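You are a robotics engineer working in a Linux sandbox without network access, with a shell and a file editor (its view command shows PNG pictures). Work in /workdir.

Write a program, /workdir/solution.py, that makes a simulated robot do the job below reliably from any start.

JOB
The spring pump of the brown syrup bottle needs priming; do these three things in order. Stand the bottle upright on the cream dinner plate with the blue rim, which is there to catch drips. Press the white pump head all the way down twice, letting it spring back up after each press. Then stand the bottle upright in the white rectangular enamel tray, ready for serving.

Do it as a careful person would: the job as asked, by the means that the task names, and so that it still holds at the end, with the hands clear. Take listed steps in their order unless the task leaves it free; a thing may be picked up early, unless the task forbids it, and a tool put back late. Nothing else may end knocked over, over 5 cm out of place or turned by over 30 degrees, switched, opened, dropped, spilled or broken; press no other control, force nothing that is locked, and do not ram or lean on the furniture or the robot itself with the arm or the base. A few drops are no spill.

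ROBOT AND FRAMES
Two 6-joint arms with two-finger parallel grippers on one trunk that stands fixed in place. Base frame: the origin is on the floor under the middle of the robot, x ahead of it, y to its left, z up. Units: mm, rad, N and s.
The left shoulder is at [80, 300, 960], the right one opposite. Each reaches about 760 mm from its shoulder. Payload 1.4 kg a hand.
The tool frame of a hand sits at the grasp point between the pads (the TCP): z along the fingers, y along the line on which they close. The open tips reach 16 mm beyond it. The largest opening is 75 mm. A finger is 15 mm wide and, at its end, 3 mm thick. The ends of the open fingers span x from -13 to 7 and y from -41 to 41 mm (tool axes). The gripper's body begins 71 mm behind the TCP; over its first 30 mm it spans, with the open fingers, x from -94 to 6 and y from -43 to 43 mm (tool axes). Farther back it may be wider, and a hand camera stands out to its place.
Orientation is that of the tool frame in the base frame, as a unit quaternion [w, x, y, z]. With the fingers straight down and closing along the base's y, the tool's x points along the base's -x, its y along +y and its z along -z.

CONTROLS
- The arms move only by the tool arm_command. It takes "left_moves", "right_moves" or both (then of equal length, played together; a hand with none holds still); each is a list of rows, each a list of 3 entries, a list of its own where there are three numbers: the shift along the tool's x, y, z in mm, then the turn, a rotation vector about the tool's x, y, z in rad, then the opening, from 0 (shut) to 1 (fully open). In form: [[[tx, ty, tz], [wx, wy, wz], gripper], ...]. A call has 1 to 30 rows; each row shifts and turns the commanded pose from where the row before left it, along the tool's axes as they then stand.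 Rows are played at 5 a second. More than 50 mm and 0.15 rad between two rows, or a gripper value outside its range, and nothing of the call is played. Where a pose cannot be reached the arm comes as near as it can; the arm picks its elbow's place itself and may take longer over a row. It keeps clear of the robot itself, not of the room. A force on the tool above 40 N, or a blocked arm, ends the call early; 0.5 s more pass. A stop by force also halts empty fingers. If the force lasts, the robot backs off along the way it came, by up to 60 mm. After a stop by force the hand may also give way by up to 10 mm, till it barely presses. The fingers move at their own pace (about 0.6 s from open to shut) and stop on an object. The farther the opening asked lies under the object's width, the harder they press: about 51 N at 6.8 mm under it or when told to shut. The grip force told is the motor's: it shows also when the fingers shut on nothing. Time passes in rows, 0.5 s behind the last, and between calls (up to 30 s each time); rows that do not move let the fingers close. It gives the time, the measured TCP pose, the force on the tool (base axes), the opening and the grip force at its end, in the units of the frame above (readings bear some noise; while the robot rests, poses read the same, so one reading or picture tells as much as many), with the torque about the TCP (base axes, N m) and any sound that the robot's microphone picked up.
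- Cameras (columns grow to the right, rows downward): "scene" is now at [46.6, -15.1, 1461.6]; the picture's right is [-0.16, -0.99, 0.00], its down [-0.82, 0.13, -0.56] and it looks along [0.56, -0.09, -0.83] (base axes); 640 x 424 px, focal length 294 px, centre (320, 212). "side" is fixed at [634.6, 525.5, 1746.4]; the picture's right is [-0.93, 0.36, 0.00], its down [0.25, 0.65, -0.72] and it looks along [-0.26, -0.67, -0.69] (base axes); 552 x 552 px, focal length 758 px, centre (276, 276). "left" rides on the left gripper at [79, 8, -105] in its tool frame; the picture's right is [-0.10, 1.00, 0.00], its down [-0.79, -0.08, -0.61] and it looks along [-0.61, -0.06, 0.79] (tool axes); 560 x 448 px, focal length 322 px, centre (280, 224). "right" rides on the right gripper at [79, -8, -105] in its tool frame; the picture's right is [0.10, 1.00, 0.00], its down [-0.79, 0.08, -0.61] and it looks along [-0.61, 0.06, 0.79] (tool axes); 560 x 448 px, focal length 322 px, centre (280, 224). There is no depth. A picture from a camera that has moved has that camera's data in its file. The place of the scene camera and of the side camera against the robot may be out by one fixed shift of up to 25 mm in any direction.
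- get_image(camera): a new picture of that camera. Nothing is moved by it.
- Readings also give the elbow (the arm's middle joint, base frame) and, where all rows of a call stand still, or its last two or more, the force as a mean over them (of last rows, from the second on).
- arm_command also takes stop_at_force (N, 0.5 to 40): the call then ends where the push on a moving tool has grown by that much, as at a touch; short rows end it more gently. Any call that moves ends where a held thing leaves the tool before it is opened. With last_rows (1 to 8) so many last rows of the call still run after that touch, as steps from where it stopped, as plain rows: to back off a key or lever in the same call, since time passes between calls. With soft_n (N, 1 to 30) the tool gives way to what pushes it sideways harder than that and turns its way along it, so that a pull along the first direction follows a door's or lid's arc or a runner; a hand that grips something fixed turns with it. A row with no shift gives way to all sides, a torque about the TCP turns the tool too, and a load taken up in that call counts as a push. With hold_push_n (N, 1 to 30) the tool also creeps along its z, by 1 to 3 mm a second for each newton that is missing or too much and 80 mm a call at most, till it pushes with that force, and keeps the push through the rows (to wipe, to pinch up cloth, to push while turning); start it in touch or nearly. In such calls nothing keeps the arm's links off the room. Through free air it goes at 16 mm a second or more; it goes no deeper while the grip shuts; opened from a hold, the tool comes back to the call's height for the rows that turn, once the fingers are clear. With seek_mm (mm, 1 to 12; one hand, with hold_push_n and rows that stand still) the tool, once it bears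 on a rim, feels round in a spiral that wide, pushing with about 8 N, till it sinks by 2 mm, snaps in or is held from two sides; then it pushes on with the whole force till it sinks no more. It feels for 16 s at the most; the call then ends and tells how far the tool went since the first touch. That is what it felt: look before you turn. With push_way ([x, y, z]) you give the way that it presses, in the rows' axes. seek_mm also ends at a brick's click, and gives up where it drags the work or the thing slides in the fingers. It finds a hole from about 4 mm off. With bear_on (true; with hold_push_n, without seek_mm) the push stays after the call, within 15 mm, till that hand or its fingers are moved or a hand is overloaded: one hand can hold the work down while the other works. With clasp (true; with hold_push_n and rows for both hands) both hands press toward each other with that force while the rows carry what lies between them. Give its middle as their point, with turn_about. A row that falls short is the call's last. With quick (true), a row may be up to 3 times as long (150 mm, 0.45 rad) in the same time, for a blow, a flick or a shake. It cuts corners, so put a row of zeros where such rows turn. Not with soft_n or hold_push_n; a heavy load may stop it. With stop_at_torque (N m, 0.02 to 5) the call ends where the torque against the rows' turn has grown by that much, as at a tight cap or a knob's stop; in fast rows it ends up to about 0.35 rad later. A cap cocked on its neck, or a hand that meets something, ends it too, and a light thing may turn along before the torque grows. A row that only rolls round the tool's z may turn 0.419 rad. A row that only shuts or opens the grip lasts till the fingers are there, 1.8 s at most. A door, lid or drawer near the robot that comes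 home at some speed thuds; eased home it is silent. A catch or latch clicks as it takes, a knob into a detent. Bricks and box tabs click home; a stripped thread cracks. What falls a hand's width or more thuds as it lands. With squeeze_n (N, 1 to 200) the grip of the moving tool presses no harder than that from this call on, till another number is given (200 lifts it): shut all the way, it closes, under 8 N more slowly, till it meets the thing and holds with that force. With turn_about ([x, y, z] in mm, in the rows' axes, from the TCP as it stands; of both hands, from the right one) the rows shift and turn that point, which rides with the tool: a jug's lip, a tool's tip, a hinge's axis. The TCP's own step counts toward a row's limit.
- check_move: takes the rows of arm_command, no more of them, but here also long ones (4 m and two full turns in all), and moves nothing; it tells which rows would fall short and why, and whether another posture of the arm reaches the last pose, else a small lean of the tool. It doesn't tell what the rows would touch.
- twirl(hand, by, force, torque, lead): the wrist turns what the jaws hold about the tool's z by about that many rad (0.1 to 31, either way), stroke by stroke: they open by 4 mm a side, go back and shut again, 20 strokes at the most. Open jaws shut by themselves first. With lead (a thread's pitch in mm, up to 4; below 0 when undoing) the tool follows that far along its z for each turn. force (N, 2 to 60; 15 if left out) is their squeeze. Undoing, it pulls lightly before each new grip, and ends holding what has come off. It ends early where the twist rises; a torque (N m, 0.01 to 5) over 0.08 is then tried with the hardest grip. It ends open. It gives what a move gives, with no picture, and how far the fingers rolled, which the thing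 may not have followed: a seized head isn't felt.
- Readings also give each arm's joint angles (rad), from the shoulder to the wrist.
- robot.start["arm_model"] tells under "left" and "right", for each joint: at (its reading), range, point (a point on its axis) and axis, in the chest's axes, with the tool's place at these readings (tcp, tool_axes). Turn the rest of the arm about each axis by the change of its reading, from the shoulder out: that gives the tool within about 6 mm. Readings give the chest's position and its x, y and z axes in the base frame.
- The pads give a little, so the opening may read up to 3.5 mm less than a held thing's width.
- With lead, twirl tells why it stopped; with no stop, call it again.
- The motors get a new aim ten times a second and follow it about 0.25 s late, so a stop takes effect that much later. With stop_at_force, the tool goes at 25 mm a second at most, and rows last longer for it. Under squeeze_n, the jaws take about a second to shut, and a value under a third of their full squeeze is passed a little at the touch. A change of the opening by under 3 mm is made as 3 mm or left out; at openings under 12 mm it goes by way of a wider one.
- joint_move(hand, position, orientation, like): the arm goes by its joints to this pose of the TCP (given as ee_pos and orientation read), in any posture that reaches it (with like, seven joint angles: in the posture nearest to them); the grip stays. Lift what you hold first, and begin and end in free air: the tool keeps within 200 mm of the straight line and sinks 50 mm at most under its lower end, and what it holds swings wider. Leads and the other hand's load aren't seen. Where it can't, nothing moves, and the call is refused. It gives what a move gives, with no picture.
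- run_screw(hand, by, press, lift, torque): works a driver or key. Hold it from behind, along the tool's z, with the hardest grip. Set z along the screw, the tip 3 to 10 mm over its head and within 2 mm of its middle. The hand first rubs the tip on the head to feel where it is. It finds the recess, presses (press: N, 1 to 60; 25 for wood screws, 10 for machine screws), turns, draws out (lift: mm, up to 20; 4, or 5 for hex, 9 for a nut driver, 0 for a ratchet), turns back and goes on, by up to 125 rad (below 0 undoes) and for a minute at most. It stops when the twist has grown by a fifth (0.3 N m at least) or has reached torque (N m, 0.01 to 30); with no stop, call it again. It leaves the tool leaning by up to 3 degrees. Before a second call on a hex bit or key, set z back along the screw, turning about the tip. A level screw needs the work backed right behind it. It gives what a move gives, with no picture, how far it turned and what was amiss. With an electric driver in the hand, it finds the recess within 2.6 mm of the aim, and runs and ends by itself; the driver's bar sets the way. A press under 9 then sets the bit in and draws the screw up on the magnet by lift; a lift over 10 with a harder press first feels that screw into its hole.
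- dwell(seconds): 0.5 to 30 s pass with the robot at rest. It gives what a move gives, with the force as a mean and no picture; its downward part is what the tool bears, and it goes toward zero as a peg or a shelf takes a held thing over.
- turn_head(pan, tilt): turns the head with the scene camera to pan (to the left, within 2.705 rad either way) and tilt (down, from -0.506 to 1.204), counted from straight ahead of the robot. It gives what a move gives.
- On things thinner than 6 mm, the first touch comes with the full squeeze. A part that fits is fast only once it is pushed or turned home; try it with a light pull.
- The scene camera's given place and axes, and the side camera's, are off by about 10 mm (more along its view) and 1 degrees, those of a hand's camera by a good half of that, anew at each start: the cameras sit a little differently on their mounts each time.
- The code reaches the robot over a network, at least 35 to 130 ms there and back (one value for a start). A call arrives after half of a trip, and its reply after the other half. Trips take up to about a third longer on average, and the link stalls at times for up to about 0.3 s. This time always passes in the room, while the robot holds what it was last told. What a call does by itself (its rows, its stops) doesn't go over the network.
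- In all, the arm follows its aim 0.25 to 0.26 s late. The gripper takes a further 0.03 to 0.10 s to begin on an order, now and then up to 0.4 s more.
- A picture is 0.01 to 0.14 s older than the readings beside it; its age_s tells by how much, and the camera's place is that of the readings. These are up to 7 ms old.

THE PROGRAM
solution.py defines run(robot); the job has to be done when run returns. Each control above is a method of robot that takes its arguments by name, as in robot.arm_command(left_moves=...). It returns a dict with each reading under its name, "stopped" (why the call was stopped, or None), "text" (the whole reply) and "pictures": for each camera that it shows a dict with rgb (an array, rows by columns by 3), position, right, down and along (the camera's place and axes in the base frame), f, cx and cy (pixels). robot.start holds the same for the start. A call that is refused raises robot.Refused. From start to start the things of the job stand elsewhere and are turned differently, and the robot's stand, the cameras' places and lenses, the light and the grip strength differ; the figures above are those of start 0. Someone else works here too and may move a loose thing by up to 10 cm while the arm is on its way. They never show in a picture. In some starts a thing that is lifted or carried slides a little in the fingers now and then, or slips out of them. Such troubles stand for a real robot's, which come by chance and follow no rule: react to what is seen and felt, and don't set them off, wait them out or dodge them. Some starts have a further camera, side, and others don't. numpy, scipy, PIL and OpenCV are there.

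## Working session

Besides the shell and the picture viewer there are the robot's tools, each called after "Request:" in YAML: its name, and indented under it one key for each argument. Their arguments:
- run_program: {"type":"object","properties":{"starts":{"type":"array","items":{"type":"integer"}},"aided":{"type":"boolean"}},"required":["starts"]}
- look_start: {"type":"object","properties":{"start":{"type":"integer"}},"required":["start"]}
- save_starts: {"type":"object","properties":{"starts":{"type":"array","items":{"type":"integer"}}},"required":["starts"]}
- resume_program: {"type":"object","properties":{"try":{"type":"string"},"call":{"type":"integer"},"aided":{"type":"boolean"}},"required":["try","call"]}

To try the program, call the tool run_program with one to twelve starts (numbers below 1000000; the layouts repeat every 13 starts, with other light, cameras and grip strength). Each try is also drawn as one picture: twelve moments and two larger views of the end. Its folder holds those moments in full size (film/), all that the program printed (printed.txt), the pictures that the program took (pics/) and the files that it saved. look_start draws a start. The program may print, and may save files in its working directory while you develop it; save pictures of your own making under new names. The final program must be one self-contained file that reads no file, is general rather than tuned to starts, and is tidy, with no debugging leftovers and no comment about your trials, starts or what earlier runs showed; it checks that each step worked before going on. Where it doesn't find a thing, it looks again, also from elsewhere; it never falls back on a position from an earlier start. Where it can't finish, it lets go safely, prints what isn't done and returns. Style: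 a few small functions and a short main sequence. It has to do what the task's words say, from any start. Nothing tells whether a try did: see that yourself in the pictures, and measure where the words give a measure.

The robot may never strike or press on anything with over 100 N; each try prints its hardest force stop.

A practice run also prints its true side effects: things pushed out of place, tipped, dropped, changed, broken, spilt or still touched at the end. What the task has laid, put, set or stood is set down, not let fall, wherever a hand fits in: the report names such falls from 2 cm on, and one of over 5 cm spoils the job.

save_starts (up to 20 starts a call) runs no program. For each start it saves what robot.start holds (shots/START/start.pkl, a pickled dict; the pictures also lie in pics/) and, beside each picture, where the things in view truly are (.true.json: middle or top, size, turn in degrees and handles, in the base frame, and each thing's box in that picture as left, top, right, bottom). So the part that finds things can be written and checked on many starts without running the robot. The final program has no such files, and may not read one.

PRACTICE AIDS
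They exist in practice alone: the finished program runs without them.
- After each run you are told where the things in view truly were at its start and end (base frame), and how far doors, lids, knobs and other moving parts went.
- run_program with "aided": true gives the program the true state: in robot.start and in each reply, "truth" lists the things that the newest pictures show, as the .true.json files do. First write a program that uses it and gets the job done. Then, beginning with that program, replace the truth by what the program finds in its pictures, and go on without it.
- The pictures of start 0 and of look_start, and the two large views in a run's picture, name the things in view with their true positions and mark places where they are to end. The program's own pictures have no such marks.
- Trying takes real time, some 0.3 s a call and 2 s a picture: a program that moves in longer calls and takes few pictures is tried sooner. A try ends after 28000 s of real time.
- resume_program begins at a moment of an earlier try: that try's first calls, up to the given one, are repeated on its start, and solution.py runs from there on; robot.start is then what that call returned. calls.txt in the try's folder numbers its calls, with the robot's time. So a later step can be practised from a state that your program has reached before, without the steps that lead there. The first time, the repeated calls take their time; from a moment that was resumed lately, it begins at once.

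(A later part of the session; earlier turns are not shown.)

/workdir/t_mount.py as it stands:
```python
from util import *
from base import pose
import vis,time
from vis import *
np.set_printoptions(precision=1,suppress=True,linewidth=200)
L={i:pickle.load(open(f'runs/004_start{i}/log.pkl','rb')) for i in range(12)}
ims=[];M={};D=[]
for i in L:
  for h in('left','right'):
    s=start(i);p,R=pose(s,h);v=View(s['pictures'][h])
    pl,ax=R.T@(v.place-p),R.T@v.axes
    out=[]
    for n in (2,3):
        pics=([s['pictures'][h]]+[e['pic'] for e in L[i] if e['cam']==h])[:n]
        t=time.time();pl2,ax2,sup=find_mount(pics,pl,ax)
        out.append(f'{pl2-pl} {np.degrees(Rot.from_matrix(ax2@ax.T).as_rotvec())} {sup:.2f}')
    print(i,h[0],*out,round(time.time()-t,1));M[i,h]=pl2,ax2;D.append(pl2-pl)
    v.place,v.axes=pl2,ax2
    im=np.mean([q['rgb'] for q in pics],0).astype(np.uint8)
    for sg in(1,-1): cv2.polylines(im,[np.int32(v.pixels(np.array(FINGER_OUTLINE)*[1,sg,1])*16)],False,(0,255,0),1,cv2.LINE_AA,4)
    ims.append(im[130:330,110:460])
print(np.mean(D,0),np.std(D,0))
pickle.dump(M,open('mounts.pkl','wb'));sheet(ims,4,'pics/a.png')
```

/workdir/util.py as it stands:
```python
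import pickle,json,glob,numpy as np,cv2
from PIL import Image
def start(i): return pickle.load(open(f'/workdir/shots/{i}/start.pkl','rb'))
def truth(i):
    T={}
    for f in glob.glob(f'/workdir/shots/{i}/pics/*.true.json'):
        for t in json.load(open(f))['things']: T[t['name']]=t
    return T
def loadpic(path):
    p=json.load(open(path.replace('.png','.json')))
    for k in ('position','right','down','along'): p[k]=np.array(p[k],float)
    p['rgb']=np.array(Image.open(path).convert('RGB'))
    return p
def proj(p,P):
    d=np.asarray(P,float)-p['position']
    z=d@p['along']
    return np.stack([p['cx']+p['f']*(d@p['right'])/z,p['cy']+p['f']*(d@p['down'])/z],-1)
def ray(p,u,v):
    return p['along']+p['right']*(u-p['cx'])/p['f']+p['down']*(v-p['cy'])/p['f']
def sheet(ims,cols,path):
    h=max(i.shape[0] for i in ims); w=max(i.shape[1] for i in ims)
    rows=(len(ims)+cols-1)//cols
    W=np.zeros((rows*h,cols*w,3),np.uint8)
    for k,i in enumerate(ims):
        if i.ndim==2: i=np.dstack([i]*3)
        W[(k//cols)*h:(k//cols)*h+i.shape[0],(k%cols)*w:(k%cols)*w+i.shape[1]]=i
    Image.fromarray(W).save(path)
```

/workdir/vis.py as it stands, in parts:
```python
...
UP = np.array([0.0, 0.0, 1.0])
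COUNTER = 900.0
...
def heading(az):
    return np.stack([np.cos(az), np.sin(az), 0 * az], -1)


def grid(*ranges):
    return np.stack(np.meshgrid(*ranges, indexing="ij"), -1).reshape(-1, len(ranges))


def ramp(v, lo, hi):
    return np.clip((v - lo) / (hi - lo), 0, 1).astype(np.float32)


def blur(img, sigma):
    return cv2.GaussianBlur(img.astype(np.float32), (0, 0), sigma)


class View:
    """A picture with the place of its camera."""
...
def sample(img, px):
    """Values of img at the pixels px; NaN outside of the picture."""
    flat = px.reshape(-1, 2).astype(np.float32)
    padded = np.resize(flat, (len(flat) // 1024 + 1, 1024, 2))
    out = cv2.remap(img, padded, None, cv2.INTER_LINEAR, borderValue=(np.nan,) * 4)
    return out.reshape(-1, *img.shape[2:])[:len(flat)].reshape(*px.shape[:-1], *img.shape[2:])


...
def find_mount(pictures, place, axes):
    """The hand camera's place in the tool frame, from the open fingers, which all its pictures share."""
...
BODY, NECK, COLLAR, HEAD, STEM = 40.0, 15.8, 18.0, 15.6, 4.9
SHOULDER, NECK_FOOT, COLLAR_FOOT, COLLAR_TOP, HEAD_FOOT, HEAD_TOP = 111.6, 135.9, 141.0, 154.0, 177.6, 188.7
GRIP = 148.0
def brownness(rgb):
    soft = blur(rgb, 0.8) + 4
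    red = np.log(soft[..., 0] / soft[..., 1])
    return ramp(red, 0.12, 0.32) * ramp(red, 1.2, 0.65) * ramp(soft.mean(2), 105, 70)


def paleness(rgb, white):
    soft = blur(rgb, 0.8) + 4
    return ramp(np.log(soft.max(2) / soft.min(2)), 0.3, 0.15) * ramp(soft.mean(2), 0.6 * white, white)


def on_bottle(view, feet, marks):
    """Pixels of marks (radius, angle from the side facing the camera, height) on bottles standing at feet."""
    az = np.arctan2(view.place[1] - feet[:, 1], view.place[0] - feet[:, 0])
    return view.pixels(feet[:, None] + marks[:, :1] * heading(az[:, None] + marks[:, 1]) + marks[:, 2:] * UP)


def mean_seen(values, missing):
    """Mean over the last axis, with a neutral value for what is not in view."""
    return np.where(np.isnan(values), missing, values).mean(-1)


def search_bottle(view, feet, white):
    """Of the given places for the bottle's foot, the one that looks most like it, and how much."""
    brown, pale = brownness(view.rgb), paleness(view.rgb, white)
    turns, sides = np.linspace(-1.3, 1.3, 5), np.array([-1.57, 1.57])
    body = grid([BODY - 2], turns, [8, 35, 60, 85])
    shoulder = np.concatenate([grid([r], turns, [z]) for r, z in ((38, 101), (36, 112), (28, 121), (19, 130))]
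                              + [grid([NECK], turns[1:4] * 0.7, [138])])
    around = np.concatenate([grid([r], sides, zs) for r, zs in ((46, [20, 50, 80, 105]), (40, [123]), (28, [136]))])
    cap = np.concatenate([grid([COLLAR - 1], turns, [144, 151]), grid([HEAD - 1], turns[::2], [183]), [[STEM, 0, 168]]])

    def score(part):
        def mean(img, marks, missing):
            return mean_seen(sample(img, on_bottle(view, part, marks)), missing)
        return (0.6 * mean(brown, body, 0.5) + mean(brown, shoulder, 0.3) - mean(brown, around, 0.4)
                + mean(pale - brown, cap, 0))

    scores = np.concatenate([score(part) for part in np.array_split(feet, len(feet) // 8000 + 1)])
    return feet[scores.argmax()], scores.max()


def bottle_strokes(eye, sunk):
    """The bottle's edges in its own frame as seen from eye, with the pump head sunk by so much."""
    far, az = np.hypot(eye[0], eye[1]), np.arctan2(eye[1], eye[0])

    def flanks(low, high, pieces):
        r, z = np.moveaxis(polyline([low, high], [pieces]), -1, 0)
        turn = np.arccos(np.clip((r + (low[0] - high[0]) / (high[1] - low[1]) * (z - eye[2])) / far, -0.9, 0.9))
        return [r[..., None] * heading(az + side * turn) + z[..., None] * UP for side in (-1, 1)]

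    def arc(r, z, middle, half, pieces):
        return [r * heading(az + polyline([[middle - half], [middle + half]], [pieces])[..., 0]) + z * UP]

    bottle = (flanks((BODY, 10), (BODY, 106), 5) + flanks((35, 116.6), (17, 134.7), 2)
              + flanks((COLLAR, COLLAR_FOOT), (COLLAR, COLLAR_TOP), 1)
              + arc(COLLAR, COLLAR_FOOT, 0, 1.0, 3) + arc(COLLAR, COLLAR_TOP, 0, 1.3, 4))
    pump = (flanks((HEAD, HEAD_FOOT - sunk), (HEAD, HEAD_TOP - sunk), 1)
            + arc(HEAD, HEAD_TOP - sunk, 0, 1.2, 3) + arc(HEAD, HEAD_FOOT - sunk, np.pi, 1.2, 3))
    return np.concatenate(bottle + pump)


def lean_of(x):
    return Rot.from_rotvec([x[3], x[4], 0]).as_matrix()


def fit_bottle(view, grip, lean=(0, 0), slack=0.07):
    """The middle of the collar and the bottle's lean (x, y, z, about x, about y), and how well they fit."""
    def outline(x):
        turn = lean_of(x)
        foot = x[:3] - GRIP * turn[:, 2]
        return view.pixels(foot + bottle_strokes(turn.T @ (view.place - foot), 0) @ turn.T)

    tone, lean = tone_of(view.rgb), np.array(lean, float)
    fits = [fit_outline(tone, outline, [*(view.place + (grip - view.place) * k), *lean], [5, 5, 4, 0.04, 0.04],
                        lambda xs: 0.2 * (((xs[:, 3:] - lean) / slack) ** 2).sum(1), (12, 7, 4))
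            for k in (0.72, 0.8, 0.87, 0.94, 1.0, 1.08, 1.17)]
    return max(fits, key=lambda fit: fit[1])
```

```bash
cd /workdir; python3 - <<'E'
s=open('vis.py').read()
s=s.replace('''    return ramp(red, 0.12, 0.32) * ramp(red, 1.2, 0.65) * ramp(soft.mean(2), 105, 70)''','''    return ramp(red, -0.15, 0.32) * ramp(red, 1.2, 0.65) * ramp(soft.mean(2), 95, 55)''')
a=s.index('def search_bottle');b=s.index('def bottle_strokes')
s=s[:a]+'''def search_bottle(view, feet, white):
    """Of the given places for the bottle's foot, the one that looks most like it, and how much."""
    brown, pale = brownness(view.rgb), paleness(view.rgb, white)
    grey = blur(np.log(view.rgb.mean(2) + 25), 1.0)
    turns, sides = np.linspace(-1.2, 1.2, 5), [-1.45, 1.45]
    body = grid([BODY - 2], turns, [8, 35, 60, 85])
    shoulder = np.concatenate([grid([r], turns, [z]) for r, z in ((38, 101), (36, 112), (28, 121), (19, 130))])
    cap = np.concatenate([grid([COLLAR - 1], turns, [144, 151]), grid([HEAD - 1], turns[::2], [183]), [[STEM, 0, 168]]])
    flank = np.concatenate([grid([BODY], sides, [20, 50, 75, 100]), grid([31], sides, [121]), grid([22], sides, [130])])
    rim = np.concatenate([grid([r], sides, [z]) for r, z in ((COLLAR, 147), (STEM, 162), (STEM, 169), (HEAD, 183))])
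    seam = grid([COLLAR], turns[1:4], [COLLAR_FOOT])
    out, up = np.array([3, 0, 0]), np.array([0, 0, 3])

    def score(part):
        def at(img, marks):
            return sample(img, on_bottle(view, part, marks))
        colours = (0.6 * mean_seen(at(brown, body), 0.5) + mean_seen(at(brown, shoulder), 0.3)
                   - mean_seen(at(brown, flank + 2 * out), 0.4) + mean_seen(at(pale - brown, cap), 0))
        edges = (mean_seen(ramp(abs(at(grey, flank + out) - at(grey, flank - out)), 0, 0.5), 0.3)
                 + mean_seen(ramp(abs(at(grey, rim + out) - at(grey, rim - out)), 0, 0.3), 0)
                 + 0.6 * mean_seen(ramp(at(grey, seam + up) - at(grey, seam - up), 0, 0.6), 0))
        return colours + 0.7 * edges

    scores = np.concatenate([score(part) for part in np.array_split(feet, len(feet) // 8000 + 1)])
    return feet[scores.argmax()], scores.max()


'''+s[b:]
open('vis.py','w').write(s)
s=open('t_bottle.py').read()
s=s.replace("np.arange(-100,101,5.),np.arange(-100,101,5.),np.arange(-45,60,4.)))","np.arange(-100,101,6.),np.arange(-100,101,3.5),np.arange(-45,60,3.))@Rot.from_euler('z',np.arctan2(R[1,2],R[0,2])).as_matrix().T)").replace("T),90)","T,90)")
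open('t_bottle.py','w').write(s)
E
python3 t_bottle.py | awk '/scene/{printf "%s | ",$0;next}{print}' | cut -c1-160
```

```text
0 scene [-21.  11.   0.] 2.69 0.3 |    l far coarse [29.9 -4.3  4.7] 3.31 sup 0.57 roll,pitch [1.  8.2] tcp true-read [  5.8  23.8 -30.4] 0.7
   l near coarse [12.6 -2.4  0.7] 3.08 sup 0.58 roll,pitch [0.9 9.5] tcp true-read [  5.7  22.4 -30.7] 0.7
   r far coarse [40.4 -1.1  4.5] 3.2 sup 0.67 roll,pitch [-2.7  3.4] tcp true-read [-2.6  3.6  7.7] 0.6
1 scene [ 6. 12.  0.] 2.67 0.2 |    l far coarse [58.9 -6.4  3.5] 3.04 sup 0.66 roll,pitch [-3.6  0.1] tcp true-read [2.8 2.2 0.6] 0.6
   l near coarse [27.8 -1.1  3.3] 3.02 sup 0.67 roll,pitch [-3.4  1. ] tcp true-read [ 3.1 -0.4  1.6] 0.7
   r far coarse [ 0.1 -1.1 -3.3] 3.21 sup 0.68 roll,pitch [-0.7  5. ] tcp true-read [-4.9 -2.8  5.2] 0.7
2 scene [-11.   0.   0.] 2.91 0.3 |    l far coarse [33.9  0.2  0.5] 3.18 sup 0.78 roll,pitch [ 1.5 -0.5] tcp true-read [ 2.7 -7.6 11.7] 0.7
   l near coarse [18.3  0.5  0.5] 3.22 sup 0.74 roll,pitch [2.1 0.1] tcp true-read [-1.3 -6.5  9.4] 0.7
   r far coarse [36.6  9.5  2.9] 3.16 sup 0.65 roll,pitch [-4.9  4.1] tcp true-read [0.3 2.5 4.2] 0.7
   r near coarse [7.6 6.3 0.3] 3.04 sup 0.62 roll,pitch [-4.6  3.7] tcp true-read [-1.5  2.5 -1.9] 0.7
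3 scene [ -5. -10.   0.] 2.75 0.3 |    l far coarse [17.8 -0.7  0.3] 3.46 sup 0.71 roll,pitch [-0.3 -2.2] tcp true-read [ 5.5 -1.6  3.1] 0.7
   r far coarse [46.3  4.2  7.5] 3.34 sup 0.74 roll,pitch [-2.6  4.1] tcp true-read [  3.  -10.8  -2.9] 0.7
   r near coarse [ 30.5 -12.7   7. ] 3.24 sup 0.76 roll,pitch [-1.7  5. ] tcp true-read [-1.3 -5.4 -3.7] 0.7
4 scene [  7. -16.   0.] 3.03 0.3 |    l far coarse [31.5 -1.4  2.9] 3.39 sup 0.72 roll,pitch [-2.7  1. ] tcp true-read [ 2.7 -0.1 -5.1] 0.7
   l near coarse [17.9 -0.6  4.1] 3.03 sup 0.7 roll,pitch [-1.6  1.5] tcp true-read [ 0.4  0.9 -5.1] 0.7
   r far coarse [16.  -0.4 -0. ] 3.08 sup 0.76 roll,pitch [2.3 0.7] tcp true-read [-6.  -1.5  3.2] 0.8
   r near coarse [15.1 -0.4 -0.3] 3.11 sup 0.71 roll,pitch [0.9 3.2] tcp true-read [-3.5  3.7  5. ] 0.7
5 scene [-8.  3.  0.] 3.34 0.2 |    l far coarse [11.7 -1.3  1. ] 3.23 sup 0.74 roll,pitch [1.7 5.2] tcp true-read [ -0.4   4.2 -10.1] 0.6
   l near coarse [23.2 -4.2  3.4] 3.05 sup 0.67 roll,pitch [2.6 6.5] tcp true-read [  4.6   4.  -11.7] 0.6
   r far coarse [-1.5 -1.1 -1.5] 3.12 sup 0.8 roll,pitch [-0.4  0.7] tcp true-read [-1.1 -0.9  5.6] 0.7
   r near coarse [-5.4 -1.3 -2.2] 3.01 sup 0.7 roll,pitch [-0.2  2.2] tcp true-read [-1.6  3.   5.6] 0.7
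6 scene [-2. 18.  0.] 2.36 0.2 |    l far coarse [25.3 -1.3  1. ] 3.17 sup 0.76 roll,pitch [ 3.  -2.8] tcp true-read [12.5 -4.3  2.1] 0.7
   r far coarse [13.5 -0.5 -2. ] 3.26 sup 0.82 roll,pitch [-1.2  0.5] tcp true-read [-2.   1.3  8.4] 0.7
7 scene [ 7. 13.  0.] 2.98 0.2 |    l far coarse [-2.  -0.3 -2.8] 3.18 sup 0.69 roll,pitch [3.1 6.9] tcp true-read [  4.7  13.9 -25.1] 0.7
   l near coarse [ 0.5  2.5 -1.3] 3.04 sup 0.61 roll,pitch [3.2 8.1] tcp true-read [  3.5  13.3 -26. ] 0.7
   r far coarse [13.3 -0.8 -1.7] 3.21 sup 0.68 roll,pitch [1.4 1.5] tcp true-read [-1.2  1.9 15.8] 0.7
   r near coarse [ 3.6 -1.1 -1.2] 3.01 sup 0.7 roll,pitch [1.  2.3] tcp true-read [-3.9  3.6 11.1] 0.7
8 scene [  7. -25.   0.] 2.6 0.3 |    l far coarse [17.3  0.1 -1.1] 3.15 sup 0.66 roll,pitch [-4.1  3.3] tcp true-read [ 0.3 11.4  1. ] 0.7
   r far coarse [43.7 -0.9  6.2] 3.16 sup 0.72 roll,pitch [-2.2  3.9] tcp true-read [ 1.5 -3.3 -9. ] 0.7
   r near coarse [20.6  4.   3.7] 2.86 sup 0.61 roll,pitch [-3.1  6.1] tcp true-read [  4.4  -3.3 -12. ] 0.7
9 scene [-22.   0.   0.] 2.69 0.3 |    l far coarse [ 7.9  0.5 -1. ] 3.29 sup 0.73 roll,pitch [-0.1  0.4] tcp true-read [-0.4 -4.5  5.3] 0.7
   l near coarse [13.3 -0.5  1.6] 3.27 sup 0.7 roll,pitch [-0.   0.2] tcp true-read [-2.1 -3.8  2.9] 0.7
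   r far coarse [36.6  2.9  2.9] 3.18 sup 0.68 roll,pitch [-0.8  3. ] tcp true-read [-1.   3.9  9. ] 0.7
   r near coarse [10.6  1.9 -0.4] 3.12 sup 0.62 roll,pitch [-0.9  3. ] tcp true-read [0.7 4.9 4.3] 0.7
10 scene [-4. 13.  0.] 2.79 0.3 |    l far coarse [12.5 -2.3 -2.2] 3.36 sup 0.75 roll,pitch [1.6 6.8] tcp true-read [  7.5   6.2 -13.7] 0.7
   r far coarse [12.4 -0.9  0.4] 3.12 sup 0.67 roll,pitch [1.4 3.7] tcp true-read [2.7 0.4 4.2] 0.7
   r near coarse [14.7 -0.1  1.3] 3.02 sup 0.58 roll,pitch [0.9 2.6] tcp true-read [-2.8  0.4 -2.3] 0.7
11 scene [ 39. -10.   0.] 3.11 0.3 |    l far coarse [24.8  0.2 -1.2] 3.34 sup 0.78 roll,pitch [-0.8 -1.5] tcp true-read [-2.5 -5.6 11.3] 0.7
   l near coarse [12.8  0.7 -1.1] 3.29 sup 0.77 roll,pitch [-0.9 -0.7] tcp true-read [ 0.2 -7.5 11.2] 0.7
   r far coarse [ 9.5 -0.2  0.4] 3.22 sup 0.7 roll,pitch [ 0.4 -0.5] tcp true-read [4.8 1.9 3.9] 0.7
   r near coarse [-4.2  0.8 -4. ] 3.09 sup 0.7 roll,pitch [-1.   2.1] tcp true-read [-3.4  1.1  4. ] 0.7
```

```bash
cd /workdir
sed -i 's/for k in (0.72, 0.8, 0.87, 0.94, 1.0, 1.08, 1.17)/for k in (0.74, 0.81, 0.87, 0.93, 1.0, 1.08)/' vis.py
cat > arm.py <<'E'


SIDE = {"left": 1.0, "right": -1.0}
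WRIST = np.array([-44.0, 0.0, -166.3])


class Trouble(Exception):
    """The job cannot go on."""


def wrap(angle):
    return (angle + np.pi) % (2 * np.pi) - np.pi


def bearing(v):
    return np.arctan2(v[1], v[0])


def tool_axes(az, pitch):
    """Fingers along the azimuth az, pitch below level, closing in the level."""
    return Rot.from_euler("ZY", [az, np.pi / 2 + pitch]).as_matrix()


def arm_base(hand):
    return np.array([60.0, 300.0 * SIDE[hand], 960.0])


def to_polar(hand, p, axes):
    """A pose as the wrist's bearing, distance and height and the three wrist angles."""
    w = p + axes @ WRIST - arm_base(hand)
    tilt, yaw, roll = (Rot.from_euler("z", -bearing(w)) * Rot.from_matrix(axes)).as_euler("YXZ")
    return np.array([bearing(w), np.hypot(w[0], w[1]), w[2], tilt % (2 * np.pi), yaw, roll])


def from_polar(hand, s):
    axes = (Rot.from_euler("z", s[0]) * Rot.from_euler("YXZ", s[3:])).as_matrix()
    return arm_base(hand) + s[1] * heading(s[0]) + s[2] * UP - axes @ WRIST, axes


def strain(hand, p, axes):
    """How near a pose is to the arm's limits: 0 when easy, 1 at a limit."""
    _, far, high, tilt, yaw, _ = to_polar(hand, p, axes)
    upper, fore = 264.0, 252.2
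    r, z = far - 20 - 74 * np.sin(tilt), high - 74 * np.cos(tilt)
    span = np.hypot(r, z)
    bend = np.arccos(np.clip((span ** 2 - upper ** 2 - fore ** 2) / (2 * upper * fore), -1, 1))
    shoulder = np.arctan2(r, z) - np.arctan2(fore * np.sin(bend), upper + fore * np.cos(bend))
    wrist = tilt - shoulder - bend - 0.24
    return max(0, (span - 420) / 93, (bend - 2.4) / 0.4, (abs(yaw) - 0.6) / 0.9, (abs(wrist) - 1.1) / 0.4,
               (-shoulder - 0.7) / 0.5)


class Arm:
    """One arm with its commanded pose, its last readings and what its camera has taught about its errors."""

    def __init__(self, robot, hand):
        self.robot, self.hand, self.reply = robot, hand, robot.start
        self.p, self.axes = self.measured()
        self.opening, self.droop, self.twist = 1.0, 0.0, 0.0
        view = View(robot.start["pictures"][hand])
        self.told_mount = self.axes.T @ (view.place - self.p), self.axes.T @ view.axes
        self.mount, self.open_pictures = None, [robot.start["pictures"][hand]]

    def read(self, name):
        return np.array(self.reply[f"{self.hand}_{name}"], float)

    def measured(self):
        return self.read("ee_pos"), Rot.from_quat(np.roll(self.read("orientation"), -1)).as_matrix()

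    def play(self, path, **options):
        """Go through the poses of path; False if the robot stopped on the way."""
        for first in range(0, len(path), 30):
            rows = []
            for p, axes in path[first:first + 30]:
                turn = Rot.from_matrix(self.axes.T @ axes).as_rotvec()
                rows.append([(self.axes.T @ (p - self.p)).tolist(), turn.tolist(), float(self.opening)])
                self.p, self.axes = p, axes
            self.reply = self.robot.arm_command(**{f"{self.hand}_moves": rows}, **options)
            log_move(self)  # DEV
            if self.reply["stopped"]:
                self.p, self.axes = self.measured()
                return False
        return True

    def shares(self, p, axes, step):
        turn = Rot.from_matrix(self.axes.T @ axes).magnitude()
        count = int(max(np.linalg.norm(p - self.p), 330 * turn) / step) + 1
        return np.arange(1, count + 1) / count

    def go(self, p, axes=None, step=25, **options):
        """Move in a straight line, step mm a row."""
        axes = self.axes if axes is None else axes
        turn = Rot.from_matrix(self.axes.T @ axes).as_rotvec()
        return self.play([(self.p + (p - self.p) * k, self.axes @ Rot.from_rotvec(turn * k).as_matrix())
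                          for k in self.shares(p, axes, step)], **options)

    def swing(self, p, axes):
        """Move round the arm's base, so that the wrist stays between its first and last place."""
        a, b = to_polar(self.hand, self.p, self.axes), to_polar(self.hand, p, axes)
        return self.play([from_polar(self.hand, a + (b - a) * k) for k in self.shares(p, axes, 28)])

    def grip(self, opening, rows=3):
        self.opening = opening
        return self.play([(self.p, self.axes)] * rows)

    def park(self):
        return self.swing(np.array([330.0, 300.0 * SIDE[self.hand], 1310.0]), tool_axes(0, 0.17))

    def aim(self, p, az, pitch):
        """The axes to command at p for the fingers truly to lie at this azimuth and pitch."""
        axes = tool_axes(az, pitch)
        across = heading(to_polar(self.hand, p, axes)[0] + np.pi / 2)
        return (Rot.from_rotvec(-self.droop * across) * Rot.from_matrix(axes) * Rot.from_euler("z", -self.twist)).as_matrix()

    def error_axes(self):
        """The level parts of the axes about which the hand droops and twists."""
        return np.array([heading(to_polar(self.hand, self.p, self.axes)[0] + np.pi / 2), self.axes[:, 2]])[:, :2].T

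    def look(self):
        """A picture of the hand's camera, placed by the readings, and the TCP's place at that moment."""
        picture = self.robot.get_image(camera=self.hand)["pictures"][self.hand]
        view = View(picture)
        axes = view.axes @ self.told_mount[1].T
        p = view.place - axes @ self.told_mount[0]
        if self.read("grip_width") > 74 and len(self.open_pictures) < 6:
            self.open_pictures.append(picture)
            self.mount = find_mount(self.open_pictures, *self.told_mount)
        view.place, view.axes = p + axes @ self.mount[0], axes @ self.mount[1]
        return view, p
E
cat > dev.py <<'E'


import pickle
np.set_printoptions(precision=1, suppress=True, linewidth=200)
LOG = open("log.txt", "w")
SHOTS = []
def log(*a):
    print(*a, file=LOG, flush=True)
def log_move(s):
    m, M = s.measured()
    log(' ', s.hand[0], 't', s.reply['clock'], 'cmd', s.p, 'err', m - s.p, 'rot', np.degrees(Rot.from_matrix(M @ s.axes.T).as_rotvec()), 'F', s.read('force'), 'w', s.read('grip_width'), s.read('grip_force'), s.reply['stopped'] or '', [l for l in s.reply['text'].split('\n') if 'sound' in l or 'hear' in l or 'short' in l] or '')
    if 'truth' in s.reply:
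        T = things(s.reply)
        if B in T: log('      true', T[B]['centre'], 'tilt', T[B]['tilt'], 'yaw', T[B]['yaw'], 'pump', T.get('syrup pump', {}).get('now'))
B = 'cocoa syrup bottle'
def things(r): return {t['name']: t for t in r['truth']}
E
cat > exp1.py <<'E'


def sight(arm, grip, wide):
    view, p = arm.look()
    lean = -arm.error_axes() @ [arm.droop, arm.twist]
    turn = Rot.from_euler("z", bearing(arm.axes[:, 2])).as_matrix()
    offsets = grid(np.arange(-wide, wide + 1, 6.0), np.arange(-wide, wide + 1, 3.5), np.arange(-45, 46, 3.0))
    foot, score = search_bottle(view, grip - GRIP * UP + offsets @ turn.T, 90)
    x, support = fit_bottle(view, foot + GRIP * UP, lean)
    offset = lean_of(x).T @ (x[:3] - p)
    log('sight', turn.T @ offset, 'score %.2f sup %.2f mount %.2f' % (score, support, arm.mount[2]), 'lean', np.degrees(np.linalg.solve(arm.error_axes(), -x[3:])))
    return offset, x, p

def servo(arm, grip, az, pitch, want, rounds, tol, wide=40, learn=False):
    for k in range(rounds):
        offset, x, p = sight(arm, grip, wide)
        grip = p + offset
        if learn and k == 0: arm.droop, arm.twist = np.linalg.solve(arm.error_axes(), -x[3:])
        err = offset + want
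        if np.linalg.norm(err) < tol: break
        arm.go(arm.p + err, arm.aim(arm.p + err, az, pitch), step=15)
    return grip

def run(robot):
    T = things(robot.start)
    arms = {h: Arm(robot, h) for h in SIDE}
    for a in arms.values():
        a.park(); a.look()
    robot.turn_head(pan=0, tilt=0.85)
    a = arms['right']
    grip = np.array(T[B]['centre'][:2] + [COUNTER + GRIP]); spout = np.radians(T[B]['yaw'] - 90)
    az = bearing(grip - arm_base(a.hand)); rel = wrap(spout - az)
    az += np.sign(rel) * max(0, abs(rel) - np.radians(90)); pitch = np.radians(12); u = heading(az)
    p = grip - 160 * u + 15 * UP
    a.swing(p + 70 * UP, a.aim(p, az, pitch)); a.go(p)
    grip = servo(a, grip, az, pitch, -60 * u + 4 * UP, 1, 3, 100, True)
    grip = servo(a, grip, az, pitch, -35 * u + 2 * UP, 2, 3, 40, True)
    grip = servo(a, grip, az, pitch, 2 * u, 5, 2.5)
    a.grip(0); sight(a, grip, 20); robot.get_image(camera='side')
    p0, R0 = a.measured()
    a.go(a.p + 50 * UP, step=10); sight(a, a.measured()[0], 20); robot.get_image(camera='side')
    plate = np.array(T['dirty plate']['centre'][:2] + [0.]) - np.array(T[B]['centre'][:2] + [0.]) + p0 + 8 * UP
    az = bearing(plate - arm_base(a.hand)); u = heading(az)
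    p = plate + 45 * UP + a.p - a.measured()[0]
    a.go(p, a.aim(p, az, pitch), step=15)
    robot.get_image(camera='scene'); robot.get_image(camera='side'); sight(a, a.measured()[0], 20)
    for k in range(9):
        a.go(a.p - 10 * UP, step=5)
    robot.get_image(camera='scene'); sight(a, a.measured()[0], 20)
    a.grip(0.6); a.grip(1); sight(a, a.measured()[0], 20)
    grip = a.measured()[0]
    a.go(a.p - 90 * u + 15 * UP, step=15)
    pitch = np.radians(35)
    p = grip - 70 * u + 70 * UP
    a.go(p, a.aim(p, az, pitch)); a.grip(0)
    tip = tool_axes(az, pitch) @ [6, 0, 16]
    grip = servo(a, grip, az, pitch, (HEAD_TOP - GRIP + 8) * UP - tip, 5, 2.5)
    robot.get_image(camera='side')
    for k in range(14):
        if not a.go(a.p - 5 * UP, step=5): break
        if k % 3 == 2: a.look()
    a.look(); robot.get_image(camera='side')
    a.go(a.p + 80 * UP, step=10); a.look()
E
cat vis.py arm.py dev.py exp1.py > solution.py
```

```text
(no output)
```

Request:
run_program:
  starts: [2]
  aided: true

```text
start 2: the program ran to its end; ended at 77 s after 78 calls; force stops 0; side effects: dirty plate was pushed out of place; picture: runs/005_start2/film.png
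truly, at the start (base frame, mm): cocoa syrup bottle middle [501.0, 35.0, 977.0], turned 20.0 degrees; dirty plate middle [606.0, -176.0, 912.0], turned 163.0 degrees; syrup pump middle [509.0, 13.0, 1080.0], slid to -0.0 (shut 0.0, open 16.0); enamel tray middle [494.0, 437.0, 915.0], turned -83.0 degrees; right window cupboard door middle [408.0, -304.0, 504.0], turned to 0.0 degrees (shut 0.0, open 88.0); top kitchen drawer middle [610.0, 573.0, 752.0], slid to 0.0 (shut 0.0, open 432.0); left window cupboard door middle [408.0, 139.0, 503.0], turned to 0.0 degrees (shut 0.0, open 100.0)
truly, at the end (base frame, mm): cocoa syrup bottle middle [520.0, -177.0, 977.0], turned 85.0 degrees; dirty plate middle [667.0, -253.0, 912.0], turned 174.0 degrees; syrup pump middle [543.0, -180.0, 1080.0], slid to -0.0 (shut 0.0, open 16.0); enamel tray middle [494.0, 437.0, 915.0], turned -83.0 degrees; dirty mug middle [822.0, -281.0, 948.0], turned -179.0 degrees; tin of board oil middle [860.0, -100.0, 911.0], turned -90.0 degrees
truly, parts that move: syrup pump slides from 0 (shut) to 16 (open) mm: -0 at the start, -0 to -0 on the way, -0 at the end; right window cupboard door turns from 0 (shut) to 88 (open) degrees: 0 at the start, 0 to 0 on the way, 0 at the end; top kitchen drawer slides from 0 (shut) to 432 (open) mm: 0 at the start, 0 to 0 on the way, 0 at the end; left window cupboard door turns from 0 (shut) to 100 (open) degrees: 0 at the start, 0 to 0 on the way, 0 at the end
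```

```bash
cd /workdir; d=$(ls -d runs/*_start2 | tail -1); cat $d/log.txt | sed -z 's/\n      true/ TRUE/g' | cut -c1-230; ls $d/pics/*.png | xargs -n1 basename | tr '\n' ' '
```

```text
  l t 4.0 cmd [ 330.  300. 1310.] err [-0.4  0.6 -3.4] rot [ 0.1  0.6 -0.2] F [-0.3 -2.  -3.2] w 75.0 0.1   TRUE [501.0, 35.0, 977.0] tilt 0 yaw 20.0 pump -0.0
  r t 8.3 cmd [ 330. -300. 1310.] err [-0.7  0.1 -4.5] rot [0.1 0.6 0.1] F [-0.8 -0.3 -5.5] w 75.0 0.1   TRUE [501.0, 35.0, 977.0] tilt 0 yaw 20.0 pump -0.0
  r t 12.8 cmd [ 350.6  -19.7 1133. ] err [-1.4 -2.5  5.4] rot [ 0.2 -0.2  0.3] F [ 1.3 -1.5  3.1] w 75.0 0.1   TRUE [501.0, 35.0, 977.0] tilt 0 yaw 20.0 pump -0.0
  r t 14.0 cmd [ 350.6  -19.7 1063. ] err [-0.2  0.5  4. ] rot [ 0.3 -0.3  0.2] F [-0.4 -0.3  3.8] w 75.0 0.0   TRUE [501.0, 35.0, 977.0] tilt 0 yaw 20.0 pump -0.0
sight [160.8  -0.9 -20.2] score 3.20 sup 0.73 mount 0.73 lean [ 3.7 -2.1]
  r t 17.0 cmd [ 445.7   13.9 1046.8] err [-2.1 -1.1 -1.3] rot [-0.8  0.3  0.1] F [-4.  -3.8 -1.3] w 75.0 0.0   TRUE [501.0, 35.0, 977.0] tilt 0 yaw 20.0 pump -0.0
sight [67.1  1.3  4.4] score 2.91 sup 0.62 mount 0.73 lean [ 6.1 -2.8]
  r t 18.9 cmd [ 475.3   26.5 1053.2] err [-2.  -1.3 -0.9] rot [-0.6  0.2  0. ] F [-1.1 -1.1 -0.3] w 75.0 0.1   TRUE [501.0, 35.0, 977.0] tilt 0 yaw 20.0 pump -0.0
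sight [32.  -0.2 -0.3] score 2.73 sup 0.64 mount 0.70 lean [ 4.8 -3.3]
  r t 20.4 cmd [ 472.4   25.5 1054.8] err [ 0.5  0.1 -2.2] rot [-0.7  0.2  0. ] F [ 1.2  0.1 -0.4] w 75.0 0.1   TRUE [501.0, 35.0, 977.0] tilt 0 yaw 20.0 pump -0.0
sight [32.6 -0.2 -0. ] score 2.70 sup 0.63 mount 0.68 lean [ 4.6 -3.3]
  r t 22.5 cmd [ 505.    37.4 1054.8] err [-2.4 -0.4  3.3] rot [ 0.3 -0.3 -0. ] F [-4.9 -2.7 -1.2] w 75.0 0.1   TRUE [501.0, 35.0, 977.0] tilt 0 yaw 20.0 pump -0.0
sight [ 0.6 -1.1 -3.3] score 2.79 sup 0.61 mount 0.68 lean [ 5.2 -4.5]
  r t 23.8 cmd [ 507.8   37.2 1051.5] err [-2.5 -0.1  1.6] rot [-0.1  0.1  0. ] F [-2.8 -2.2  0.4] w 75.0 0.1   TRUE [501.0, 35.0, 977.0] tilt 0 yaw 20.0 pump -0.0
sight [-1.3 -0.3  2.2] score 2.61 sup 0.62 mount 0.68 lean [ 4.8 -4.7]
  r t 25.9 cmd [ 507.8   37.2 1051.5] err [-2.1 -0.4  1.3] rot [-0.1  0.2 -0.2] F [-3.7 -3.2 -0.1] w 34.7 56.9   TRUE [501.0, 35.0, 977.0] tilt 0 yaw 20.0 pump -0.0
sight [-10.4   1.1  -1.7] score 2.19 sup 0.40 mount 0.68 lean [9.3 0.3]
  r t 28.2 cmd [ 507.8   37.2 1101.5] err [ -2.8  -0.8 -44.4] rot [-4.1  4.7  0.2] F [-2.4 -1.4 -8.4] w 34.7 56.9   TRUE [495.0, 31.0, 980.0] tilt 6 yaw 20.0 pump -0.0
sight [33.4 23.4  0.9] score 2.24 sup 0.34 mount 0.68 lean [ 6.9 -1.5]
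  r t 32.7 cmd [ 613.5 -173.4 1150.2] err [-18.9  13.6 -74.3] rot [-0.8 13.4  2.6] F [-5.5  1.5 -8.2] w 35.0 57.1   TRUE [567.0, -157.0, 997.0] tilt 18 yaw 25.0 pump -0.0
sight [20.6  6.7  6.8] score 2.81 sup 0.36 mount 0.68 lean [ 4. -4.]
  r t 34.9 cmd [ 613.5 -173.4 1140.2] err [-23.6  13.2 -79.9] rot [-1.2 15.9  2.8] F [-1.3 -0.2 -1.1] w 35.0 57.0 stopped in row 3 (right hand): the arm was blocked; the commanded pose is now the measured one  TRUE [564.0, -160.0,
  r t 36.1 cmd [ 589.9 -160.2 1050.3] err [2.6 1.3 9.6] rot [ 0.4 -1.4  0.1] F [2.1 1.5 2.3] w 34.9 57.1   TRUE [565.0, -159.0, 984.0] tilt 19 yaw 25.0 pump -0.0
  r t 37.3 cmd [ 589.9 -160.2 1040.3] err [ 4.6  2.7 19.2] rot [ 1.  -2.8  0.3] F [1.6 0.8 3.7] w 34.9 57.1   TRUE [566.0, -158.0, 985.0] tilt 20 yaw 25.0 pump -0.0
  r t 38.5 cmd [ 589.9 -160.2 1030.3] err [ 6.7  3.9 28.7] rot [ 1.6 -4.3  0.4] F [2.2 1.6 3.6] w 34.9 57.1   TRUE [567.0, -157.0, 985.0] tilt 21 yaw 25.0 pump -0.0
  r t 39.7 cmd [ 589.9 -160.2 1020.3] err [ 8.3  5.6 37.9] rot [ 2.1 -5.8  0.4] F [-1.1  1.1  4.2] w 34.9 57.5   TRUE [568.0, -156.0, 985.0] tilt 21 yaw 25.0 pump -0.0
  r t 40.8 cmd [ 589.9 -160.2 1010.3] err [ 9.7  6.3 47.3] rot [ 2.5 -7.   0.4] F [-2.1  0.2  5.1] w 34.9 57.6   TRUE [569.0, -156.0, 985.0] tilt 22 yaw 25.0 pump -0.0
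  r t 42.0 cmd [ 589.9 -160.2 1000.3] err [13.2  7.9 56.4] rot [ 3.3 -8.4  0.6] F [-2.6  0.9  6.4] w 34.9 57.4   TRUE [571.0, -155.0, 985.0] tilt 23 yaw 25.0 pump -0.0
  r t 43.2 cmd [ 589.9 -160.2  990.3] err [15.8  9.2 65.8] rot [  3.9 -10.1   0.5] F [-1.3  0.8  7.1] w 34.7 57.0   TRUE [573.0, -154.0, 985.0] tilt 24 yaw 25.0 pump -0.0
  r t 44.4 cmd [ 589.9 -160.2  980.3] err [18.2 10.5 74.7] rot [  4.3 -11.6   0.7] F [-1.1  0.6  8.1] w 34.7 57.2   TRUE [574.0, -153.0, 985.0] tilt 25 yaw 26.0 pump -0.0
sight [-87.5   8.3 -29.5] score 2.53 sup 0.36 mount 0.68 lean [ 6.5 -2.2]
  r t 46.3 cmd [ 589.9 -160.2  980.3] err [17.7  7.9 57.7] rot [ 2.8 -9.5  0.7] F [1.  1.8 3.9] w 44.7 0.7   TRUE [571.0, -157.0, 985.0] tilt 23 yaw 26.0 pump -0.0
  r t 47.7 cmd [ 589.9 -160.2  980.3] err [13.8  5.9 44.8] rot [ 2.  -7.7  0.4] F [-2.5  0.   2.8] w 74.6 0.0   TRUE [558.0, -163.0, 983.0] tilt 14 yaw 28.0 pump -0.0
sight [-32.8 -16.5 -23.3] score 1.00 sup 0.20 mount 0.68 lean [ 6.7 -4.3]
  r t 50.1 cmd [ 502.2 -180.2  995.3] err [16.3  3.3 21.1] rot [ 1.5 -5.6 -0.1] F [8.5 2.8 0.9] w 75.0 1.0   TRUE [503.0, -181.0, 977.0] tilt 0 yaw 47.0 pump -0.0
  r t 51.7 cmd [ 535.5 -169.9 1095.1] err [-0.8 -6.1  1.3] rot [ 0.1 -1.  -0.7] F [-4.2 -1.2 -2.8] w 74.6 0.2   TRUE [510.0, -183.0, 977.0] tilt 0 yaw 63.0 pump -0.0
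  r t 53.3 cmd [ 535.5 -169.9 1095.1] err [ 5.  -6.4 10.2] rot [-0.1 -3.4 -1.1] F [-0.6 -0.5 -1.2] w 0.0 39.1   TRUE [520.0, -177.0, 977.0] tilt 0 yaw 85.0 pump -0.0
sight [-26.3   3.8 -52.5] score 2.51 sup 0.39 mount 0.68 lean [ 3.7 -4. ]
  r t 55.0 cmd [ 499.5 -174.3 1105.4] err [ 5.9 -1.5 10.3] rot [ 0.3 -3.6 -0.4] F [5.5 0.5 1.7] w 0.0 39.0   TRUE [520.0, -177.0, 977.0] tilt 0 yaw 85.0 pump -0.0
sight [ 15.3  -4.2 -63.1] score 2.64 sup 0.74 mount 0.68 lean [-1.1 -4. ]
  r t 56.2 cmd [ 505.9 -177.1 1105.1] err [ 0.6 -0.6 10.8] rot [ 0.3 -3.6 -0.5] F [-5.6 -1.2 -3.3] w 0.0 39.8   TRUE [520.0, -177.0, 977.0] tilt 0 yaw 85.0 pump -0.0
sight [ 15.5  -4.4 -63.7] score 2.60 sup 0.73 mount 0.68 lean [-2.2 -4.3]
  r t 57.5 cmd [ 512.6 -180.  1104.2] err [ 1.  -2.2 10.3] rot [ 0.6 -3.3 -0.6] F [-3.  -0.3 -1.8] w 0.0 39.5   TRUE [520.0, -177.0, 977.0] tilt 0 yaw 85.0 pump -0.0
sight [  9.6   3.2 -62.4] score 2.68 sup 0.72 mount 0.68 lean [-0.7 -2.7]
  r t 58.7 cmd [ 511.8 -176.8 1104.6] err [ 1.5 -3.6  9.9] rot [ 0.5 -3.4 -0.5] F [-4.2 -1.1 -2.5] w 0.0 39.0   TRUE [520.0, -177.0, 977.0] tilt 0 yaw 85.0 pump -0.0
sight [  9.4   3.2 -62.4] score 2.65 sup 0.73 mount 0.68 lean [-0.8 -2.8]
  r t 60.1 cmd [ 510.8 -173.8 1105. ] err [ 2.2 -3.2 11.2] rot [ 0.5 -3.5 -0.3] F [-3.7 -1.4 -3.3] w 0.0 39.5   TRUE [520.0, -177.0, 977.0] tilt 0 yaw 85.0 pump -0.0
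  r t 61.2 cmd [ 510.8 -173.8 1100. ] err [ 2.5 -1.9 16.4] rot [ 0.5 -3.7 -0.3] F [1.4 0.5 2.5] w 0.0 39.3   TRUE [520.0, -177.0, 977.0] tilt 0 yaw 85.0 pump -0.0
  r t 62.2 cmd [ 510.8 -173.8 1095. ] err [ 2.2 -2.  13.5] rot [ 0.4 -3.3 -0.2] F [3.3 1.1 3. ] w 0.0 38.7   TRUE [520.0, -177.0, 977.0] tilt 0 yaw 85.0 pump -0.0
  r t 63.1 cmd [ 510.8 -173.8 1090. ] err [ 4.  -1.2 16.6] rot [ 0.5 -4.  -0.3] F [ 1.  -0.5  2.5] w 0.0 39.5   TRUE [520.0, -177.0, 977.0] tilt 0 yaw 85.0 pump -0.0
  r t 64.2 cmd [ 510.8 -173.8 1085. ] err [ 6.5 -0.6 21.2] rot [ 0.8 -4.8 -0.2] F [ 1.  -0.4  2.9] w 0.0 39.5   TRUE [520.0, -177.0, 977.0] tilt 0 yaw 85.0 pump -0.0
  r t 65.2 cmd [ 510.8 -173.8 1080. ] err [ 9.5  0.5 26.1] rot [ 1.1 -6.  -0.3] F [4.1 0.1 3.6] w 0.0 39.6   TRUE [520.0, -177.0, 977.0] tilt 0 yaw 85.0 pump -0.0
  r t 66.2 cmd [ 510.8 -173.8 1075. ] err [11.8  1.  30.6] rot [ 1.3 -6.9 -0.3] F [3.8 0.8 4.2] w 0.0 39.1   TRUE [520.0, -177.0, 977.0] tilt 0 yaw 85.0 pump -0.0
  r t 67.3 cmd [ 510.8 -173.8 1070. ] err [13.4  2.  34.8] rot [ 1.6 -7.8 -0.4] F [3.7 0.3 4.5] w 0.0 39.4   TRUE [520.0, -177.0, 977.0] tilt 0 yaw 85.0 pump -0.0
  r t 68.2 cmd [ 510.8 -173.8 1065. ] err [14.7  2.  39. ] rot [ 1.8 -8.3 -0.3] F [3.  1.7 5.6] w 0.0 38.7   TRUE [520.0, -177.0, 977.0] tilt 0 yaw 85.0 pump -0.0
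  r t 69.2 cmd [ 510.8 -173.8 1060. ] err [15.5  2.4 43.4] rot [ 2.  -9.1 -0.4] F [ 2.1 -0.2  6.4] w 0.0 39.1   TRUE [520.0, -177.0, 977.0] tilt 0 yaw 85.0 pump -0.0
  r t 70.3 cmd [ 510.8 -173.8 1055. ] err [16.6  3.1 47.6] rot [  2.3 -10.1  -0.3] F [2.  0.3 6.7] w 0.0 38.7   TRUE [520.0, -177.0, 977.0] tilt 0 yaw 85.0 pump -0.0
  r t 71.3 cmd [ 510.8 -173.8 1050. ] err [17.8  3.3 52.4] rot [  2.4 -10.8  -0.2] F [ 1.5 -0.3  6.2] w 0.0 39.1   TRUE [521.0, -177.0, 977.0] tilt 1 yaw 85.0 pump -0.0
  r t 72.2 cmd [ 510.8 -173.8 1045. ] err [19.2  3.1 57.2] rot [  2.6 -11.5  -0.5] F [1.1 0.4 8. ] w 0.0 38.6   TRUE [522.0, -177.0, 978.0] tilt 1 yaw 85.0 pump -0.0
  r t 73.3 cmd [ 510.8 -173.8 1040. ] err [20.8  3.6 61.9] rot [  2.9 -12.4  -0.5] F [-1.2  0.   6.3] w 0.0 39.1   TRUE [522.0, -177.0, 978.0] tilt 1 yaw 85.0 pump -0.0
  r t 74.3 cmd [ 510.8 -173.8 1035. ] err [22.   4.2 67.1] rot [  3.2 -13.3  -0.4] F [1.7 0.1 7.6] w 0.0 39.3   TRUE [523.0, -177.0, 978.0] tilt 2 yaw 85.0 pump -0.0
  r t 76.9 cmd [ 510.8 -173.8 1115. ] err [ 0.9 -1.8 11.3] rot [ 0.4 -3.6 -0.4] F [-3.9 -0.5 -3.6] w 0.0 39.1   TRUE [520.0, -177.0, 977.0] tilt 0 yaw 85.0 pump -0.0
000_left.png 000_right.png 000_scene.png 000_side.png 002_left.png 005_right.png 010_right.png 012_right.png 014_right.png 017_right.png 019_right.png 021_right.png 024_right.png 025_side.png 027_right.png 028_side.png 031_scene.png 032_side.png 033_right.png 045_scene.png 046_right.png 049_right.png 054_right.png 056_right.png 059_right.png 061_right.png 063_right.png 065_side.png 070_right.png 074_right.png 079_right.png 083_right.png 087_right.png 088_side.png 090_right.png 
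```

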